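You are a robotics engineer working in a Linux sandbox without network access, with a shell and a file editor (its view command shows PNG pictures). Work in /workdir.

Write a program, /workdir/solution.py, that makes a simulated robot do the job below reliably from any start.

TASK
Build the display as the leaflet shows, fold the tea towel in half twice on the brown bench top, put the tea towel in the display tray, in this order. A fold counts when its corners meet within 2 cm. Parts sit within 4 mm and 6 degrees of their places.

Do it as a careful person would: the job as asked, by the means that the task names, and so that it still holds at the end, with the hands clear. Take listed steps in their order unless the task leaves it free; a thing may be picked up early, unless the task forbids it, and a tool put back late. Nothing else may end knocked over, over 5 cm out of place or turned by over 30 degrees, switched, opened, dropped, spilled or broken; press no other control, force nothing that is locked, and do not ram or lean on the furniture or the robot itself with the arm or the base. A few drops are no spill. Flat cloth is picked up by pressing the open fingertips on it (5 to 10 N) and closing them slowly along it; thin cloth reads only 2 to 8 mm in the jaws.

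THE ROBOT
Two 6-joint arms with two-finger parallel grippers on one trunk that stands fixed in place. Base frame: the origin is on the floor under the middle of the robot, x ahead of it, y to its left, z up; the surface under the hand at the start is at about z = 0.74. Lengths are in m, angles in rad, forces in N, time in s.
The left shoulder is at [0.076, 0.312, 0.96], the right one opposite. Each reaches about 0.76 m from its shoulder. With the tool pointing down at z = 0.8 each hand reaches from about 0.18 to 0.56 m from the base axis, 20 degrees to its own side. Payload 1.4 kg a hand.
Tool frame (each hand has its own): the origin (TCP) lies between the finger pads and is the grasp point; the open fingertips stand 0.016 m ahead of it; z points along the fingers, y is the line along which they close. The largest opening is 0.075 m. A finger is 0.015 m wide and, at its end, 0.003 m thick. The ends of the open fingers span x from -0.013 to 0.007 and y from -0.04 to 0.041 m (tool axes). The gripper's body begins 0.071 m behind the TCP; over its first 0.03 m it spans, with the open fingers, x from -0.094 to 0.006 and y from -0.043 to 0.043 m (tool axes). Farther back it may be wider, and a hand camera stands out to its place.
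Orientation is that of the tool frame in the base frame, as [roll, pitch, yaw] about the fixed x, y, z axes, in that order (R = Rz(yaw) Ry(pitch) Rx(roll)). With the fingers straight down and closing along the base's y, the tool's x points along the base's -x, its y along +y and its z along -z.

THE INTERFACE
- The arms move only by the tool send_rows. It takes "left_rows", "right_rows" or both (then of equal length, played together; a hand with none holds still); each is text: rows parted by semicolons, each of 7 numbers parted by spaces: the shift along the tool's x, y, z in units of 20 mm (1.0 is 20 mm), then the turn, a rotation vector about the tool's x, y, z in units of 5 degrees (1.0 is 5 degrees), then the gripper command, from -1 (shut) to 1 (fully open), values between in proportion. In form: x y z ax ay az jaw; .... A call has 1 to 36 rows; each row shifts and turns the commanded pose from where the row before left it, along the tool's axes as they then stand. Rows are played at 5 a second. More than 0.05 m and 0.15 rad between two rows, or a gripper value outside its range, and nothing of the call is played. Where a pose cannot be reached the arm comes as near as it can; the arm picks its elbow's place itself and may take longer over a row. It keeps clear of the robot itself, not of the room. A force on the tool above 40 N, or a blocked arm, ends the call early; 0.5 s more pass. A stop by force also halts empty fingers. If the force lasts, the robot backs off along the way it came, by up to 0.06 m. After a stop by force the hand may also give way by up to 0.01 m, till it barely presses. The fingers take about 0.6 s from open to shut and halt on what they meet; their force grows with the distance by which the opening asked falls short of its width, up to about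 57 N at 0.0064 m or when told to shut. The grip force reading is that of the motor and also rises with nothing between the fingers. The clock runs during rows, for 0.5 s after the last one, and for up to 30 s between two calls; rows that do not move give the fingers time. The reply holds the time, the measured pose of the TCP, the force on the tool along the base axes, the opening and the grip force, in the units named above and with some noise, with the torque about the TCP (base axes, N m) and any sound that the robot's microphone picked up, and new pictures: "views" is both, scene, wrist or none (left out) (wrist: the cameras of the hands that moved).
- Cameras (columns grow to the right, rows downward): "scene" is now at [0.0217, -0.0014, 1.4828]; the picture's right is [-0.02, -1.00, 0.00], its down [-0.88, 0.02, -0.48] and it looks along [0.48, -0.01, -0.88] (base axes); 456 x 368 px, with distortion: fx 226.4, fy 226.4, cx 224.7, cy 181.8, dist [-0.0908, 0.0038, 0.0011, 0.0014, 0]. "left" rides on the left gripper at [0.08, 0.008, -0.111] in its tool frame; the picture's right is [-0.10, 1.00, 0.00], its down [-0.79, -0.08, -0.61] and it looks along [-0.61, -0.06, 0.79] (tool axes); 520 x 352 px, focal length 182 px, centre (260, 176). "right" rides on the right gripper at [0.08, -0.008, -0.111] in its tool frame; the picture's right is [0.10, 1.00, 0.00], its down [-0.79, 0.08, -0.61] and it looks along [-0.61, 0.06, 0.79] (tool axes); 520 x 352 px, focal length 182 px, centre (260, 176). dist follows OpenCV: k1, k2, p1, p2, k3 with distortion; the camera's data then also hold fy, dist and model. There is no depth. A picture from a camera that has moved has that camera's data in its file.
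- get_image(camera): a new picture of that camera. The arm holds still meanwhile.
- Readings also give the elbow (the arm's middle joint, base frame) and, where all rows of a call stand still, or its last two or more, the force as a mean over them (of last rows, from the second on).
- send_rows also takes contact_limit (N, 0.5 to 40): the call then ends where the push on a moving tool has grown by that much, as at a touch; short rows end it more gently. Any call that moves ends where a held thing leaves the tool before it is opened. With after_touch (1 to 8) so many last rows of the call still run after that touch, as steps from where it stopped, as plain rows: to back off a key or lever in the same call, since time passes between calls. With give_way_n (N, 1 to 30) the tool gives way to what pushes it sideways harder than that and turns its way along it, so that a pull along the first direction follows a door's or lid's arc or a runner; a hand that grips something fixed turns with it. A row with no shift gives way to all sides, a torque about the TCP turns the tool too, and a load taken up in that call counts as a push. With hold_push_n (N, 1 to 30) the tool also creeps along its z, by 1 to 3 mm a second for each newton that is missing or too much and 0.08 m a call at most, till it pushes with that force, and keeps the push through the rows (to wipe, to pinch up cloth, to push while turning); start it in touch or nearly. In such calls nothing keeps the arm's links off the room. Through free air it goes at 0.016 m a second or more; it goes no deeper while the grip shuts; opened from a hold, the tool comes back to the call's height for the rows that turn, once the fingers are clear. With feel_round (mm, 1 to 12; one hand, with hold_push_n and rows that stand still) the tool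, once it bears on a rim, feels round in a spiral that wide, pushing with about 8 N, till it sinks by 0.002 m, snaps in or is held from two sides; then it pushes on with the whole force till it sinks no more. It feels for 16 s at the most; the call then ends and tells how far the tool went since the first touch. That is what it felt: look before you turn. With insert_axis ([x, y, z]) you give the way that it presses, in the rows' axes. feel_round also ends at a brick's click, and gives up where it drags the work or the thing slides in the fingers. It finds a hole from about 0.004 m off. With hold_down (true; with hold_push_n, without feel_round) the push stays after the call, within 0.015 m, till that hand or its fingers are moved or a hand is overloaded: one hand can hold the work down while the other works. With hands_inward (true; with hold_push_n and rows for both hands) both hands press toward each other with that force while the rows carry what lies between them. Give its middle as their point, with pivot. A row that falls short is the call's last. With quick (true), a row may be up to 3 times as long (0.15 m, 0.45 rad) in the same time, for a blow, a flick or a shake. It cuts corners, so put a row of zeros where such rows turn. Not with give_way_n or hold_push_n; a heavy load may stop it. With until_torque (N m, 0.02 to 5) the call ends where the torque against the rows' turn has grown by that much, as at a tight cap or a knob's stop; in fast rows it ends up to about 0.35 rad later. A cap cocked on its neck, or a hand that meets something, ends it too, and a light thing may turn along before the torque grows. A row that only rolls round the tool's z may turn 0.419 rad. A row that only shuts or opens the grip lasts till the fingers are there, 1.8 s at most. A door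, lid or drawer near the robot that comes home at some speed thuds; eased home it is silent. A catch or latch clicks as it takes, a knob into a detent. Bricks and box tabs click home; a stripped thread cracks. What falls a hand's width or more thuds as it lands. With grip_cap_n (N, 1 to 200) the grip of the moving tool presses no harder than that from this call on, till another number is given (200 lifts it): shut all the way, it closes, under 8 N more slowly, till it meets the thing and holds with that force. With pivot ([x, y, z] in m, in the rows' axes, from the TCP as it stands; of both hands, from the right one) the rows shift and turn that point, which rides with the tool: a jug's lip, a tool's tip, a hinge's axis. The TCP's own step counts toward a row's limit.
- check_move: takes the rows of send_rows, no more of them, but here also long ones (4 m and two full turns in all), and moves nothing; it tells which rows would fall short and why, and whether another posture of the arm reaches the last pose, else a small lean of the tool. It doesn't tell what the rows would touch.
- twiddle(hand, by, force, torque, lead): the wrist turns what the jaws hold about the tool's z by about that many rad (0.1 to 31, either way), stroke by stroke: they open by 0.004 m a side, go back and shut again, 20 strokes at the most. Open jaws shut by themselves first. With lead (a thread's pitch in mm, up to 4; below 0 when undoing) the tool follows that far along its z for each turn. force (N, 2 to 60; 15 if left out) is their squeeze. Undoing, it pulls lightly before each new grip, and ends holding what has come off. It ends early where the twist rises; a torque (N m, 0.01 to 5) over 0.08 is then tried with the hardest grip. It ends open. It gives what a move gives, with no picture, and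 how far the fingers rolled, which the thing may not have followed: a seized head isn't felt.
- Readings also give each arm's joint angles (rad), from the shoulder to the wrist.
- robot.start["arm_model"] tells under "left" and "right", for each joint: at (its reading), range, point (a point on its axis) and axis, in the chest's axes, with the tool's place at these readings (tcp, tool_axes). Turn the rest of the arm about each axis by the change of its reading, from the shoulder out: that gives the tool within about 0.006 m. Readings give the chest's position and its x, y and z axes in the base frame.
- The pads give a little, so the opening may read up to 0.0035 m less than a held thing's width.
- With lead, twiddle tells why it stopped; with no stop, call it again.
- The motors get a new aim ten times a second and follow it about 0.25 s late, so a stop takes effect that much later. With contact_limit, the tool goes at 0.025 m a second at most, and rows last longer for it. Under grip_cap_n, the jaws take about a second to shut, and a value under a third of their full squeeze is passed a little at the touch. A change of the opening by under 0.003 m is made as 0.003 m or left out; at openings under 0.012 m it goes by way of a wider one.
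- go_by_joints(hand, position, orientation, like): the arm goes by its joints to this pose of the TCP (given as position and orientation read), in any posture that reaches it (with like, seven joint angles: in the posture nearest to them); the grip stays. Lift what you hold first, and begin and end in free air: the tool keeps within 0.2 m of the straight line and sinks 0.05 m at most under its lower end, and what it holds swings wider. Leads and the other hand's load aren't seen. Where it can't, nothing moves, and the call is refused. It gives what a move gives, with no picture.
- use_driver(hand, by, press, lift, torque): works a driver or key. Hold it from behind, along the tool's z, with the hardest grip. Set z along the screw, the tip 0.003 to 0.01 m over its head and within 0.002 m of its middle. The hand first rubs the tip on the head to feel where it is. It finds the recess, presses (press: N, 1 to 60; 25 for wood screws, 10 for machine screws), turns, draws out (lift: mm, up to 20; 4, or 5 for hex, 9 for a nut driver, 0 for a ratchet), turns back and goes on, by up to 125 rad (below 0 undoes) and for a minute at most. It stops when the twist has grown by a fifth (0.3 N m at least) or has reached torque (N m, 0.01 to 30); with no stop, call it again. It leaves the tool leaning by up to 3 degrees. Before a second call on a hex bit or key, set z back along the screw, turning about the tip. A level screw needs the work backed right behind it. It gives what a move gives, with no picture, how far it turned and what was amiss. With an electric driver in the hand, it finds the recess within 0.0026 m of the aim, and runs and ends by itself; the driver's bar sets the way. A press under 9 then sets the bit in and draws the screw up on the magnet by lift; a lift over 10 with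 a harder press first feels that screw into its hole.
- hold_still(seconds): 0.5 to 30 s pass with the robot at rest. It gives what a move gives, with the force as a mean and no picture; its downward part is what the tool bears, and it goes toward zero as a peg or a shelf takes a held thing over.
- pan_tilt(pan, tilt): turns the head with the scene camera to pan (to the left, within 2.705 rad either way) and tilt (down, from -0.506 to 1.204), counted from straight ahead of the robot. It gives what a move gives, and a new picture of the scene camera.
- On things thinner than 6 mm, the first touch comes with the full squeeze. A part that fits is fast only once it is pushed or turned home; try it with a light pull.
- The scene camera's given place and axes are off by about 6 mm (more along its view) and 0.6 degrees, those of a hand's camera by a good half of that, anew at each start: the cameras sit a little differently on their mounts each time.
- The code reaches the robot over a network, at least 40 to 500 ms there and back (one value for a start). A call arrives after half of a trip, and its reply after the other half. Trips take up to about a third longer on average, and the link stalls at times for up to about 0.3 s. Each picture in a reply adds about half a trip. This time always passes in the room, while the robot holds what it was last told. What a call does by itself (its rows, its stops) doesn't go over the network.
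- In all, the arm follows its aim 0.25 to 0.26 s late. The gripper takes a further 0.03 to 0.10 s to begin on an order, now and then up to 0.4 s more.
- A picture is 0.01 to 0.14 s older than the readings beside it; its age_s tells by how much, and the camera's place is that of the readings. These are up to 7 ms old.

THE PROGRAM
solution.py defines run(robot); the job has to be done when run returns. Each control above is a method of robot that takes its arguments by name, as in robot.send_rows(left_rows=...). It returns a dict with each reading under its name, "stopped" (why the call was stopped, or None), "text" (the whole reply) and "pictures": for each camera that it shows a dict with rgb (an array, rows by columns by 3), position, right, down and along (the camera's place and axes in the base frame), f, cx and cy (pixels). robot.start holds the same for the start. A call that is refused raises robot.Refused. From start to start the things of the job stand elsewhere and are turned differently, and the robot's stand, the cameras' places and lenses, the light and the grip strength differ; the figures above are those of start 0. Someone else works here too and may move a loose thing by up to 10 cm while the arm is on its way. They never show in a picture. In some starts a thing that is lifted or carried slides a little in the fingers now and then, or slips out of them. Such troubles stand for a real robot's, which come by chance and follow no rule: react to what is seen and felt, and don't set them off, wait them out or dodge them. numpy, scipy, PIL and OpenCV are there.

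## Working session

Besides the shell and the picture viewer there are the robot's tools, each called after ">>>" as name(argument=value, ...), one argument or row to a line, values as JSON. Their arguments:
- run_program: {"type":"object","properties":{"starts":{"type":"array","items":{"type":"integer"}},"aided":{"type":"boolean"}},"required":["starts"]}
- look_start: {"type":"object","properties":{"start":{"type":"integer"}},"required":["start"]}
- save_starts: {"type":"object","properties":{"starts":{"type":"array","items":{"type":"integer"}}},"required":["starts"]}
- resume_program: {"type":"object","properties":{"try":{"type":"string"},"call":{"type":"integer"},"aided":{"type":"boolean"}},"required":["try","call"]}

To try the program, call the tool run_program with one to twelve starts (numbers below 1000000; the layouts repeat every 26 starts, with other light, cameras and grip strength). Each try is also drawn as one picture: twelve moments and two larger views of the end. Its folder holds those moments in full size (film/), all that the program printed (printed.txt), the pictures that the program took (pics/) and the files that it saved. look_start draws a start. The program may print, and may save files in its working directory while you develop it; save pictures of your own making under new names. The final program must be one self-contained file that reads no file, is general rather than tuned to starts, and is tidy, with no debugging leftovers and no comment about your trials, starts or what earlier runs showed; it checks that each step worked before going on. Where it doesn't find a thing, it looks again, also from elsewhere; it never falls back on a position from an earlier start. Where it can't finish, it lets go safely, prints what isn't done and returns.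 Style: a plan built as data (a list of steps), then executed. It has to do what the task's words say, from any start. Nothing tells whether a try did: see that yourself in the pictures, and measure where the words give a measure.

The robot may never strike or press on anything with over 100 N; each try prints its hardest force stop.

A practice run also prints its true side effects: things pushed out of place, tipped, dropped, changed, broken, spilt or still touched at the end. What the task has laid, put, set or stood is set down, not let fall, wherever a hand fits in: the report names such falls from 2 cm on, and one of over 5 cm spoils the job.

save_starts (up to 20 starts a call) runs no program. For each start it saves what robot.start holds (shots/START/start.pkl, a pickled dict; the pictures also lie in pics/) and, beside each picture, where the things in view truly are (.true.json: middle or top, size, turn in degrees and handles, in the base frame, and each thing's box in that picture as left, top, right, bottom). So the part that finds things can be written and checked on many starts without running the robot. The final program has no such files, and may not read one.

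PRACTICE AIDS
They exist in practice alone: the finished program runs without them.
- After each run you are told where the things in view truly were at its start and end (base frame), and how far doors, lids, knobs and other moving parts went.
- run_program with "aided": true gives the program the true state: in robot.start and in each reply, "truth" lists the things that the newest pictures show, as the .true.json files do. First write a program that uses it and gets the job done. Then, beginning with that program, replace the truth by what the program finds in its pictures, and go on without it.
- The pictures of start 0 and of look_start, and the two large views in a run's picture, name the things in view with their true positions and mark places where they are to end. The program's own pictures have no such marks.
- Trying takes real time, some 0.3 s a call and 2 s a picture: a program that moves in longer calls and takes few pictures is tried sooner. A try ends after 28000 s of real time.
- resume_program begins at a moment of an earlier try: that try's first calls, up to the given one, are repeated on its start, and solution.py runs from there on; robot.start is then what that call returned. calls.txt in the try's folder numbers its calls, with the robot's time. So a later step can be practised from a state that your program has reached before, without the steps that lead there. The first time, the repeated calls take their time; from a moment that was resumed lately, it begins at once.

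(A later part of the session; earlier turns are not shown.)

>>> run_program(
  starts=[156,159,161,166,168,175,183,186,189,196,202,207],
  aided=true,
)

```text
start 156: the program ran to its end; ended at 621 s after 279 calls; force stops 0; side effects: none; picture: runs/058_start156/film.png
truly, at the start (base frame, m): display tray middle [0.516, -0.34, 0.754], turned -53.0 degrees; sign post middle [0.56, 0.523, 0.799], turned 166.0 degrees; sign post middle [0.549, 0.48, 0.799], turned 166.0 degrees; dark green sign middle [0.363, 0.565, 0.765], turned 139.0 degrees; cream label block middle [0.317, 0.4, 0.763], turned -12.0 degrees; little woven hoop middle [0.534, 0.417, 0.788], turned -104.0 degrees; tea towel middle [0.445, 0.11, 0.741], its own corners [[0.279, -0.123, 0.741], [0.596, -0.127, 0.745], [0.604, 0.335, 0.741], [0.287, 0.338, 0.741]], 100% lying open; brown bench top top [0.63, 0.1, 0.74], turned -90.0 degrees; display tray top [0.506, -0.348, 0.745], turned -53.0 degrees; post block middle [0.546, 0.465, 0.751], turned -104.0 degrees
truly, at the end (base frame, m): display tray middle [0.511, -0.329, 0.754], turned -178.0 degrees; tea towel middle [0.491, -0.342, 0.752], its own corners [[0.583, -0.247, 0.751], [0.571, -0.255, 0.746], [0.577, -0.243, 0.747], [0.584, -0.241, 0.749]], 26% lying open
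11:26 12:45 13:59  a -5 1 5 5 1 T60,4014:75  a -8 -1 5 6 4 a -2 -1 i-0.6/4.9 i-0.7/4.4 w 2.4 2.4 L0.6 s125  132 F1 W19 -2,7 -17,7 t20 0.52
15:132 16:146  a 12 10 8 5 -0 T60,4017:162  a 11 9 8 6 2 a 1 4 i21 i-0.3/5.3 i-1.0/6.1 i21 m-2 w 7.0 2.8 L0.8 s125  223 F2 W23 -8,-1 -2,-16 -1,20 5,5 t51 0.25 1230
18:223 19:246  a -19 w 74.9 14.0 L-0.1 s0  278 S W19 -1,-6 -6,-12 12,8 7,2 t41 0.26
  in tray [2. 2.]
calls 279 sim 620s real 755s cpu 38s

start 159: the program ran to its end; ended at 116 s after 59 calls; force stops 0; side effects: none; picture: runs/058_start159/film.png
truly, at the start (base frame, m): display tray middle [0.502, -0.433, 0.754], turned 29.0 degrees; sign post middle [0.595, 0.437, 0.799], turned -177.0 degrees; sign post middle [0.598, 0.393, 0.799], turned -177.0 degrees; dark green sign middle [0.327, 0.401, 0.765], turned -114.0 degrees; cream label block middle [0.436, 0.314, 0.763], turned -56.0 degrees; little woven hoop middle [0.602, 0.328, 0.788], turned -87.0 degrees; tea towel middle [0.375, 0.009, 0.741], its own corners [[0.199, -0.216, 0.741], [0.515, -0.234, 0.745], [0.544, 0.226, 0.741], [0.227, 0.244, 0.741]], 100% lying open; brown bench top top [0.58, 0.0, 0.74], turned -90.0 degrees; display tray top [0.508, -0.443, 0.745], turned 29.0 degrees; post block middle [0.599, 0.378, 0.751], turned -87.0 degrees; display leaflet middle [0.688, 0.004, 0.873], turned -96.0 degrees
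truly, at the end (base frame, m): display tray middle [0.414, -0.46, 0.754], turned -43.0 degrees; sign post middle [0.595, 0.437, 0.799], turned -177.0 degrees; sign post middle [0.598, 0.393, 0.799], turned -177.0 degrees; cream label block middle [0.436, 0.314, 0.763], turned -56.0 degrees; little woven hoop middle [0.602, 0.328, 0.788], turned -87.0 degrees; tea towel middle [0.375, 0.009, 0.741], its own corners [[0.199, -0.216, 0.741], [0.515, -0.234, 0.745], [0.544, 0.226, 0.741], [0.227, 0.244, 0.741]], 100% lying open; brown bench top top [0.58, 0.0, 0.74], turned -90.0 degrees; display tray top [0.406, -0.469, 0.745], turned -43.0 degrees
11:26 Trouble when trying to slide the tray aside: row 1 steps farther than a row can; nothing moved
Trouble when trying to slide the tray aside: it found no way there; nothing moved
Trouble when trying to slide the tray aside: it found no way there; nothing moved
Trouble when trying to slide the tray aside: it found no way there; nothing moved
Trouble when trying to slide the tray aside: it found no way there; nothing moved
calls 54 sim 116s real 131s cpu 19s

start 161: the program ran to its end; ended at 663 s after 299 calls; force stops 0; side effects: none; picture: runs/058_start161/film.png
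truly, at the start (base frame, m): display tray middle [0.487, -0.419, 0.754], turned 94.0 degrees; sign post middle [0.598, 0.338, 0.799], turned 147.0 degrees; sign post middle [0.574, 0.3, 0.799], turned 147.0 degrees; dark green sign middle [0.434, 0.357, 0.765], turned -108.0 degrees; cream label block middle [0.314, 0.221, 0.763], turned 167.0 degrees; little woven hoop middle [0.539, 0.246, 0.788], turned -123.0 degrees; tea towel middle [0.445, -0.04, 0.741], its own corners [[0.279, -0.273, 0.741], [0.596, -0.277, 0.745], [0.604, 0.185, 0.741], [0.287, 0.188, 0.741]], 100% lying open; brown bench top top [0.63, -0.05, 0.74], turned -90.0 degrees; display tray top [0.499, -0.418, 0.745], turned 94.0 degrees; post block middle [0.566, 0.287, 0.751], turned -123.0 degrees
truly, at the end (base frame, m): display tray middle [0.539, -0.326, 0.754], turned -172.0 degrees; tea towel middle [0.517, -0.267, 0.764], its own corners [[0.607, -0.217, 0.747], [0.472, -0.126, 0.755], [0.467, -0.111, 0.761], [0.591, -0.185, 0.75]], 26% lying open; brown bench top top [0.63, -0.05, 0.74], turned -90.0 degrees
11:26 12:63 13:77  a -8 -1 3 3 -1 T60,4014:93  a -9 -2 3 5 3 a -3 -1 i-0.4/4.1 i-0.5/3.8 w 7.4 2.2 L0.6 s125  150 F1 W22 -4,4 -21,5 t19 0.52
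15:150 16:164  a 12 8 8 6 1 T60,4017:180  a 11 8 8 6 2 a 0 4 i21 i-0.4/4.2 i-0.5/5.5 i21 m0 w 4.4 3.0 L0.8 s125  241 F2 W28 -10,-2 -1,-21 -7,25 2,6 t31 0.26 1230
18:241 19:266  a -12 w 68.1 1.9 L-0.1 s0  298 S W176 16,-32 4,-15 135,-91 123,-74 t59 0.26
  in tray [ 40. -57.]
calls 299 sim 663s real 799s cpu 41s

start 166: the program ran to its end; ended at 625 s after 308 calls; force stops 0; side effects: none; picture: runs/058_start166/film.png
truly, at the start (base frame, m): display tray middle [0.45, -0.376, 0.754], turned -89.0 degrees; sign post middle [0.483, 0.508, 0.799], turned -142.0 degrees; sign post middle [0.511, 0.472, 0.799], turned -142.0 degrees; dark green sign middle [0.341, 0.399, 0.765], turned -24.0 degrees; cream label block middle [0.305, 0.569, 0.763], turned -94.0 degrees; little woven hoop middle [0.551, 0.421, 0.788], turned -52.0 degrees; tea towel middle [0.414, 0.072, 0.741], its own corners [[0.237, -0.152, 0.741], [0.553, -0.172, 0.745], [0.584, 0.288, 0.741], [0.268, 0.308, 0.741]], 100% lying open; brown bench top top [0.58, 0.05, 0.74], turned -90.0 degrees; display tray top [0.438, -0.376, 0.745], turned -89.0 degrees; post block middle [0.52, 0.46, 0.751], turned -52.0 degrees
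truly, at the end (base frame, m): tea towel middle [0.409, -0.367, 0.751], its own corners [[0.504, -0.274, 0.75], [0.476, -0.265, 0.746], [0.486, -0.265, 0.748], [0.493, -0.258, 0.75]], 27% lying open; brown bench top top [0.58, 0.05, 0.74], turned -90.0 degrees
11:26 12:60 13:74  a -7 -0 3 3 -0 T60,4014:90  a -8 -2 2 3 0 a 3 -4 i-1.0/1.9 i-0.5/0.3 w 2.5 2.2 L0.3 s125  147 F1 W8 2,-6 4,-5 t24 0.53
15:147 16:161  a 2 5 7 7 4 T60,4017:177  a 3 4 6 6 4 a 11 2 i12 i-1.4/4.6 i-0.5/1.9 i12 m-4 i13 m3 i13 m-2 w 2.5 2.2 L0.8 s125  252 F2 W25 -9,0 -5,-12 1,23 5,10 t44 0.26 1230
18:252 19:274  a -5 w 67.5 5.6 L-0.1 s0  307 S W29 11,-16 -10,0 28,-9 7,7 t42 0.27
  in tray [ 8. 31.]
calls 308 sim 625s real 807s cpu 42s

start 168: the program ran to its end; ended at 612 s after 295 calls; force stops 0; side effects: none; picture: runs/058_start168/film.png
truly, at the start (base frame, m): display tray middle [0.426, -0.482, 0.754], turned 85.0 degrees; sign post middle [0.509, 0.353, 0.799], turned 156.0 degrees; sign post middle [0.49, 0.312, 0.799], turned 156.0 degrees; dark green sign middle [0.321, 0.248, 0.765], turned -9.0 degrees; cream label block middle [0.272, 0.389, 0.763], turned 69.0 degrees; little woven hoop middle [0.464, 0.252, 0.788], turned -114.0 degrees; tea towel middle [0.395, -0.04, 0.741], its own corners [[0.229, -0.273, 0.741], [0.546, -0.277, 0.745], [0.554, 0.185, 0.741], [0.237, 0.188, 0.741]], 100% lying open; brown bench top top [0.58, -0.05, 0.74], turned -90.0 degrees; display tray top [0.438, -0.483, 0.745], turned 85.0 degrees; post block middle [0.484, 0.298, 0.751], turned -114.0 degrees
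truly, at the end (base frame, m): display tray middle [0.522, -0.302, 0.754], turned -171.0 degrees; tea towel middle [0.486, -0.261, 0.758], its own corners [[0.608, -0.184, 0.748], [0.465, -0.139, 0.794], [0.479, -0.108, 0.775], [0.608, -0.193, 0.746]], 33% lying open; brown bench top top [0.58, -0.05, 0.74], turned -90.0 degrees
11:24 12:63 13:77  a -11 -8 -18 -24 -33 T60,4014:93  a -2 -1 -10 -11 -15 a -5 5 i-0.0/1.7 i-0.6/-0.4 w 2.2 2.2 L0.3 s125  150 F1 W65 62,-22 3,-4 t35 0.48
15:150 16:164  a 2 3 4 4 1 T60,4017:180  a 0 2 5 6 4 a -3 11 i3 i0.3/3.1 i-0.3/4.3 i3 m-0 w 3.6 2.9 L0.8 s125  238 F2 W58 -3,4 -17,-7 54,18 40,6 t42 0.25 3201
18:238 19:262  a -4 w 67.7 6.1 L-0.1 s0  294 S W160 0,9 -13,-31 142,-44 129,-85 t54 0.33
  in tray [-51. -42.]
calls 295 sim 612s real 770s cpu 41s

start 175: the program ran to its end; ended at 537 s after 277 calls; force stops 0; side effects: none; picture: runs/058_start175/film.png
truly, at the start (base frame, m): display tray middle [0.517, -0.351, 0.754], turned 17.0 degrees; sign post middle [0.555, 0.574, 0.799], turned -170.0 degrees; sign post middle [0.563, 0.53, 0.799], turned -170.0 degrees; dark green sign middle [0.475, 0.463, 0.765], turned -85.0 degrees; cream label block middle [0.295, 0.384, 0.763], turned 15.0 degrees; little woven hoop middle [0.574, 0.466, 0.788], turned -80.0 degrees; tea towel middle [0.495, 0.118, 0.741], its own corners [[0.347, -0.127, 0.741], [0.663, -0.107, 0.745], [0.637, 0.354, 0.741], [0.321, 0.334, 0.741]], 100% lying open; brown bench top top [0.63, 0.1, 0.74], turned -90.0 degrees; display tray top [0.52, -0.362, 0.745], turned 17.0 degrees; post block middle [0.565, 0.515, 0.751], turned -80.0 degrees
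truly, at the end (base frame, m): display tray middle [0.52, -0.335, 0.754], turned -176.0 degrees; tea towel middle [0.497, -0.307, 0.754], its own corners [[0.57, -0.235, 0.751], [0.513, -0.18, 0.764], [0.508, -0.176, 0.785], [0.567, -0.205, 0.746]], 28% lying open
11:26 12:46 13:60  a -7 -0 4 3 -3 T60,4014:76  a -5 0 4 3 -3 a -2 -3 i-1.1/2.3 i-0.5/0.3 w 2.2 2.2 L0.6 s125  133 F1 W26 1,11 -24,9 t19 0.53
15:133 16:147  a 9 9 8 5 0 T60,4017:163  a 8 9 8 6 2 a -1 1 i22 i-1.3/3.8 i-0.1/3.1 i22 m-1 w 2.7 3.5 L0.8 s125  223 F2 W27 -10,-10 -2,-22 -4,16 4,4 t35 0.27 1230
18:223 19:244  a -12 w 67.4 5.6 L-0.1 s0  276 S W92 3,-30 5,-4 56,-54 58,-28 t45 0.28
  in tray [ 0. 29.]
calls 277 sim 537s real 725s cpu 39s

start 183: the program ran to its end; ended at 743 s after 411 calls; force stops 3, the hardest at 40 N; side effects: none; picture: runs/058_start183/film.png
truly, at the start (base frame, m): display tray middle [0.551, -0.407, 0.754], turned 26.0 degrees; sign post middle [0.496, 0.45, 0.799], turned -173.0 degrees; sign post middle [0.502, 0.405, 0.799], turned -173.0 degrees; dark green sign middle [0.62, 0.601, 0.765], turned -9.0 degrees; cream label block middle [0.385, 0.36, 0.763], turned -76.0 degrees; little woven hoop middle [0.51, 0.341, 0.788], turned -83.0 degrees; tea towel middle [0.541, 0.031, 0.741], its own corners [[0.374, -0.201, 0.741], [0.691, -0.206, 0.745], [0.701, 0.255, 0.741], [0.384, 0.26, 0.741]], 100% lying open; brown bench top top [0.68, 0.05, 0.74], turned -90.0 degrees; display tray top [0.556, -0.418, 0.745], turned 26.0 degrees; post block middle [0.504, 0.39, 0.751], turned -83.0 degrees
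truly, at the end (base frame, m): display tray middle [0.457, -0.48, 0.754], turned -92.0 degrees; tea towel middle [0.419, 0.011, 0.75], its own corners [[0.333, 0.111, 0.741], [0.349, 0.104, 0.745], [0.371, 0.114, 0.743], [0.315, 0.096, 0.741]], 25% lying open
11:26 12:71 13:85  a -6 1 5 5 2 T60,2414:101  a -2 2 4 3 -1 a -3 -2 i-0.6/2.2 i-0.9/2.8 w 7.0 2.2 L0.6 s125  158 F1 W5 -2,-1 0,0 t27 0.52
15:158 16:172  a 11 9 8 6 1 T-60,-4017:188  a 3 a 0 i0.4/4.5 i6.1/1.8 [222 row 2 (right hand): 40 N ]Trouble when trying to hem: stopped in row 2 (right hand): the force on the tool passed its limit at 40 N (the readings are from after the stop); the commanded pose is now the measured one
 a -2 a -1 i0.3/4.5 i6.1/2.0 [273 row 2 (right hand): 40 N ]Trouble when trying to hem: stopped in row 2 (right hand): the force on the tool passed its limit at 40 N (the readings are from after the stop); the commanded pose is now the measured one
 a -6 a -13 i6.2/2.4 i6.1/2.2 [321 row 2 (left hand): 40 N ]Trouble when trying to hem: stopped in row 2 (left hand): the force on the tool passed its limit at 40 N (the readings are from after the stop); the commanded pose is now the measured one
 a -8 a 0 i5.8/2.7 i6.0/0.5 w 3.2 1.9 L0.5 s0 z3,45,36,1 fix26,9  404 F2 W58 18,15 -22,-10 -15,7 -55,-18 t46 0.25 0321
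411 Trouble('the towel is not where it was') < hover:2335 < clamp_test:2890 < experiment:2907 < run:2824
calls 411 sim 743s real 892s cpu 45s

start 186: the program ran to its end; ended at 584 s after 306 calls; force stops 0; side effects: none; picture: runs/058_start186/film.png
truly, at the start (base frame, m): display tray middle [0.487, -0.455, 0.754], turned 38.0 degrees; sign post middle [0.514, 0.461, 0.799], turned 179.0 degrees; sign post middle [0.513, 0.416, 0.799], turned 179.0 degrees; dark green sign middle [0.467, 0.554, 0.765], turned -179.0 degrees; cream label block middle [0.303, 0.294, 0.763], turned -129.0 degrees; little woven hoop middle [0.512, 0.351, 0.788], turned -91.0 degrees; tea towel middle [0.474, -0.019, 0.741], its own corners [[0.286, -0.234, 0.741], [0.6, -0.27, 0.745], [0.655, 0.188, 0.741], [0.34, 0.224, 0.741]], 100% lying open; brown bench top top [0.63, 0.0, 0.74], turned -90.0 degrees; display tray top [0.494, -0.464, 0.745], turned 38.0 degrees; post block middle [0.513, 0.401, 0.751], turned -91.0 degrees
truly, at the end (base frame, m): display tray middle [0.429, -0.538, 0.754], turned -91.0 degrees; tea towel middle [0.417, -0.02, 0.745], its own corners [[0.365, 0.102, 0.741], [0.344, 0.076, 0.743], [0.383, 0.073, 0.744], [0.33, 0.081, 0.741]], 27% lying open; brown bench top top [0.63, 0.0, 0.74], turned -90.0 degrees
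11:26 12:66 13:80  a -4 1 3 2 -2 T60,4014:96  a -6 0 4 3 -0 a -2 -5 i-1.1/2.1 i-0.2/2.7 w 1.8 2.2 L0.6 s125  154 F1 W9 -2,-5 5,-5 t22 0.52
15:154 16:168  a 7 6 7 5 1 T-60,-4017:184  a 3 a -5 i0.7/6.7 i0.6/3.4 w 7.2 3.4 L0.5 s0 z2,42,37,1 fix15,17  260 F2 W53 30,28 -17,8 -5,21 -52,1 t29 0.28 0321
 i0.6/1.3 w 0.0 63.0 L0.0 s0306 Trouble('the fingers have not caught the towel') < check_pinch:2414 < take_flap:2507 < clamp_test:2891 < experiment:2907 < run:2824
calls 306 sim 584s real 766s cpu 36s

start 189: the program ran to its end; ended at 479 s after 255 calls; force stops 0; side effects: none; picture: runs/058_start189/film.png
truly, at the start (base frame, m): display tray middle [0.54, -0.397, 0.754], turned 119.0 degrees; sign post middle [0.475, 0.465, 0.799], turned 168.0 degrees; sign post middle [0.466, 0.421, 0.799], turned 168.0 degrees; dark green sign middle [0.368, 0.418, 0.765], turned -106.0 degrees; cream label block middle [0.707, 0.38, 0.763], turned 108.0 degrees; little woven hoop middle [0.452, 0.357, 0.788], turned -102.0 degrees; tea towel middle [0.445, 0.06, 0.741], its own corners [[0.279, -0.173, 0.741], [0.596, -0.177, 0.745], [0.604, 0.285, 0.741], [0.287, 0.288, 0.741]], 100% lying open; brown bench top top [0.63, 0.05, 0.74], turned -90.0 degrees; display tray top [0.55, -0.391, 0.745], turned 119.0 degrees; post block middle [0.463, 0.406, 0.751], turned -102.0 degrees
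truly, at the end (base frame, m): display tray middle [0.407, -0.447, 0.754], turned -91.0 degrees; tea towel middle [0.343, -0.07, 0.749], its own corners [[0.322, 0.102, 0.741], [0.327, 0.046, 0.753], [0.356, -0.078, 0.743], [0.298, 0.018, 0.741]], 31% lying open
11:26 12:62 13:76  a -5 0 3 1 -4 T60,4014:92  a -8 -1 3 3 -0 a 0 -2 i-1.0/-0.3 i-0.7/1.5 w 2.0 2.2 L0.3 s125  149 F1 W7 -3,-3 3,-4 t23 0.52
15:149 16:163  a 8 7 7 5 -1 T-60,-4017:179  a 4 a -3 i0.7/4.8 i1.1/4.1 w 1.3 7.3 L0.5 s0 z3,57,8,1 fix48,48  254 F2 W183 24,83 -28,124 -5,55 -57,96 t34 0.31 0321
calls 255 sim 479s real 611s cpu 37s

start 196: the program ran to its end; ended at 490 s after 258 calls; force stops 0; side effects: none; picture: runs/058_start196/film.png
truly, at the start (base frame, m): display tray middle [0.549, -0.425, 0.754], turned 86.0 degrees; sign post middle [0.517, 0.368, 0.799], turned 180.0 degrees; sign post middle [0.517, 0.323, 0.799], turned 180.0 degrees; dark green sign middle [0.338, 0.4, 0.765], turned 83.0 degrees; cream label block middle [0.651, 0.366, 0.763], turned -142.0 degrees; little woven hoop middle [0.517, 0.258, 0.788], turned -90.0 degrees; tea towel middle [0.445, -0.04, 0.741], its own corners [[0.279, -0.273, 0.741], [0.596, -0.277, 0.745], [0.604, 0.185, 0.741], [0.287, 0.188, 0.741]], 100% lying open; brown bench top top [0.63, -0.05, 0.74], turned -90.0 degrees; post block middle [0.517, 0.308, 0.751], turned -90.0 degrees
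truly, at the end (base frame, m): display tray middle [0.419, -0.539, 0.754], turned -91.0 degrees; tea towel middle [0.379, -0.076, 0.749], its own corners [[0.338, 0.018, 0.741], [0.433, -0.162, 0.741], [0.338, 0.042, 0.746], [0.302, 0.073, 0.741]], 31% lying open; brown bench top top [0.63, -0.05, 0.74], turned -90.0 degrees
11:26 12:69 13:81  a -6 -0 3 3 -1 T60,4014:97  a -10 -3 3 4 2 a -3 -2 i-0.1/3.2 i-0.7/-0.5 w 5.7 2.7 L0.6 s125  153 F1 W17 0,6 -16,5 t28 0.52
15:153 16:167  a 10 8 7 4 -1 T-60,-4017:183  a -0 a 1 i0.6/4.7 i0.5/2.5 w 1.9 2.9 L0.5 s0 z3,49,39,1 fix33,52  257 F2 W269 36,-54 94,-204 -94,180 -36,30 t41 0.31 0132
calls 258 sim 490s real 619s cpu 36s

start 202: the program ran to its end; ended at 688 s after 375 calls; force stops 5, the hardest at 44 N; side effects: td towel is still touched; picture: runs/058_start202/film.png
truly, at the start (base frame, m): display tray middle [0.493, -0.347, 0.754], turned -9.0 degrees; sign post middle [0.448, 0.517, 0.799], turned -149.0 degrees; sign post middle [0.472, 0.479, 0.799], turned -149.0 degrees; dark green sign middle [0.431, 0.616, 0.765], turned 8.0 degrees; cream label block middle [0.296, 0.44, 0.763], turned -83.0 degrees; little woven hoop middle [0.506, 0.423, 0.788], turned -59.0 degrees; tea towel middle [0.464, 0.094, 0.741], its own corners [[0.298, -0.139, 0.741], [0.615, -0.143, 0.745], [0.623, 0.319, 0.741], [0.306, 0.322, 0.741]], 100% lying open; brown bench top top [0.63, 0.1, 0.74], turned -90.0 degrees; display tray top [0.491, -0.359, 0.745], turned -9.0 degrees; post block middle [0.48, 0.466, 0.751], turned -59.0 degrees
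truly, at the end (base frame, m): display tray middle [0.424, -0.413, 0.754], turned -90.0 degrees; dark green sign middle [0.431, 0.616, 0.765], turned 8.0 degrees; cream label block middle [0.296, 0.44, 0.763], turned -83.0 degrees; tea towel middle [0.391, -0.012, 0.743], its own corners [[0.565, 0.076, 0.743], [0.257, 0.102, 0.76], [0.259, 0.109, 0.741], [0.564, 0.075, 0.741]], 51% lying open; brown bench top top [0.63, 0.1, 0.74], turned -90.0 degrees
11:26 12:47 13:61  a -9 -2 3 3 1 T60,4014:77  a -9 -2 4 5 4 a 1 -4 i-0.9/0.8 i-0.7/2.4 w 2.0 2.4 L0.3 s125  134 F1 W7 -1,-4 2,-4 t26 0.52
15:134 16:148  a 6 6 7 5 1 T-60,-4017:164  a 3 a 0 [178 row 4 (right hand): 40 N ]Trouble when trying to hem: stopped in row 4 (right hand): the force on the tool passed its limit at 40 N (the readings are from after the stop); the commanded pose is now the measured one
 a 1 a 0 i0.5/6.1 i0.8/6.3 [231 row 2 (right hand): 40 N ]Trouble when trying to hem: stopped in row 2 (right hand): the force on the tool passed its limit at 40 N (the readings are from after the stop); the commanded pose is now the measured one
 a -8 a 0 i0.5/6.6 i6.5/1.2 [288 row 3 (right hand): 44 N ]Trouble when trying to hem: stopped in row 3 (right hand): the force on the tool passed its limit at 44 N (the readings are from after the stop); the commanded pose is now the measured one
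 a -16 a 0 i0.8/6.5 i6.8/3.1 [332 row 2 (right hand): 40 N ]Trouble when trying to hem: stopped in row 2 (right hand): the force on the tool passed its limit at 40 N (the readings are from after the stop); the commanded pose is now the measured one
 a -7 a -3 i0.5/7.0 i6.8/4.1 [374 row 2 (left hand): 40 N ]Trouble when trying to hem: stopped in row 2 (left hand): the force on the tool passed its limit at 40 N (the readings are from after the stop); the commanded pose is now the measured one
calls 375 sim 688s real 825s cpu 46s

start 207: the program ran to its end; ended at 762 s after 420 calls; force stops 5, the hardest at 46 N; side effects: td towel is still touched; picture: runs/058_start207/film.png
truly, at the start (base frame, m): display tray middle [0.484, -0.41, 0.754], turned -53.0 degrees; sign post middle [0.585, 0.515, 0.799], turned -173.0 degrees; sign post middle [0.591, 0.471, 0.799], turned -173.0 degrees; dark green sign middle [0.343, 0.491, 0.765], turned -102.0 degrees; cream label block middle [0.478, 0.444, 0.763], turned 141.0 degrees; little woven hoop middle [0.598, 0.406, 0.788], turned -83.0 degrees; tea towel middle [0.497, 0.075, 0.741], its own corners [[0.341, -0.165, 0.741], [0.658, -0.155, 0.745], [0.647, 0.306, 0.741], [0.33, 0.297, 0.741]], 100% lying open; brown bench top top [0.68, 0.05, 0.74], turned -90.0 degrees; display tray top [0.475, -0.417, 0.745], turned -53.0 degrees; post block middle [0.592, 0.456, 0.751], turned -83.0 degrees
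truly, at the end (base frame, m): display tray middle [0.465, -0.437, 0.754], turned -90.0 degrees; sign post middle [0.585, 0.515, 0.799], turned -173.0 degrees; sign post middle [0.591, 0.471, 0.799], turned -173.0 degrees; dark green sign middle [0.343, 0.491, 0.765], turned -102.0 degrees; little woven hoop middle [0.598, 0.406, 0.788], turned -83.0 degrees; tea towel middle [0.396, 0.01, 0.742], its own corners [[0.549, 0.119, 0.743], [0.286, 0.104, 0.754], [0.292, 0.111, 0.766], [0.564, 0.103, 0.741]], 47% lying open; brown bench top top [0.68, 0.05, 0.74], turned -90.0 degrees
11:37 12:58 13:72  a -2 3 5 4 -0 T-60,-4014:88  a -11 -3 3 3 1 a -6 -2 i-0.9/-0.8 i-0.5/1.4 w 2.0 2.3 L0.6 s125  145 F1 W6 -2,-3 -1,-2 t18 0.53
15:145 16:159  a 9 8 9 8 4 T-60,-4017:175  a -3 a 5 i1.1/5.5 i6.3/0.1 [213 row 1 (right hand): 40 N ]Trouble when trying to hem: stopped in row 1 (right hand): the force on the tool passed its limit at 40 N (the readings are from after the stop); the commanded pose is now the measured one
 a -10 a 5 i1.3/5.6 i6.4/0.1 [262 row 2 (right hand): 40 N ]Trouble when trying to hem: stopped in row 2 (right hand): the force on the tool passed its limit at 40 N (the readings are from after the stop); the commanded pose is now the measured one
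 a -10 a 6 i0.7/5.5 i6.5/0.2 [313 row 3 (right hand): 40 N ]Trouble when trying to hem: stopped in row 3 (right hand): the force on the tool passed its limit at 40 N (the readings are from after the stop); the commanded pose is now the measured one
 a -13 a -4 i5.0/3.3 i6.3/0.3 [366 row 2 (left hand): 46 N ]Trouble when trying to hem: stopped in row 2 (left hand): the force on the tool passed its limit at 46 N (the readings are from after the stop); the commanded pose is now the measured one
 a -15 a -12 i5.2/2.6 i6.2/0.3 [419 row 3 (left hand): 41 N ]Trouble when trying to hem: stopped in row 3 (left hand): the force on the tool passed its limit at 41 N (the readings are from after the stop); the commanded pose is now the measured one
calls 420 sim 762s real 851s cpu 52s
```

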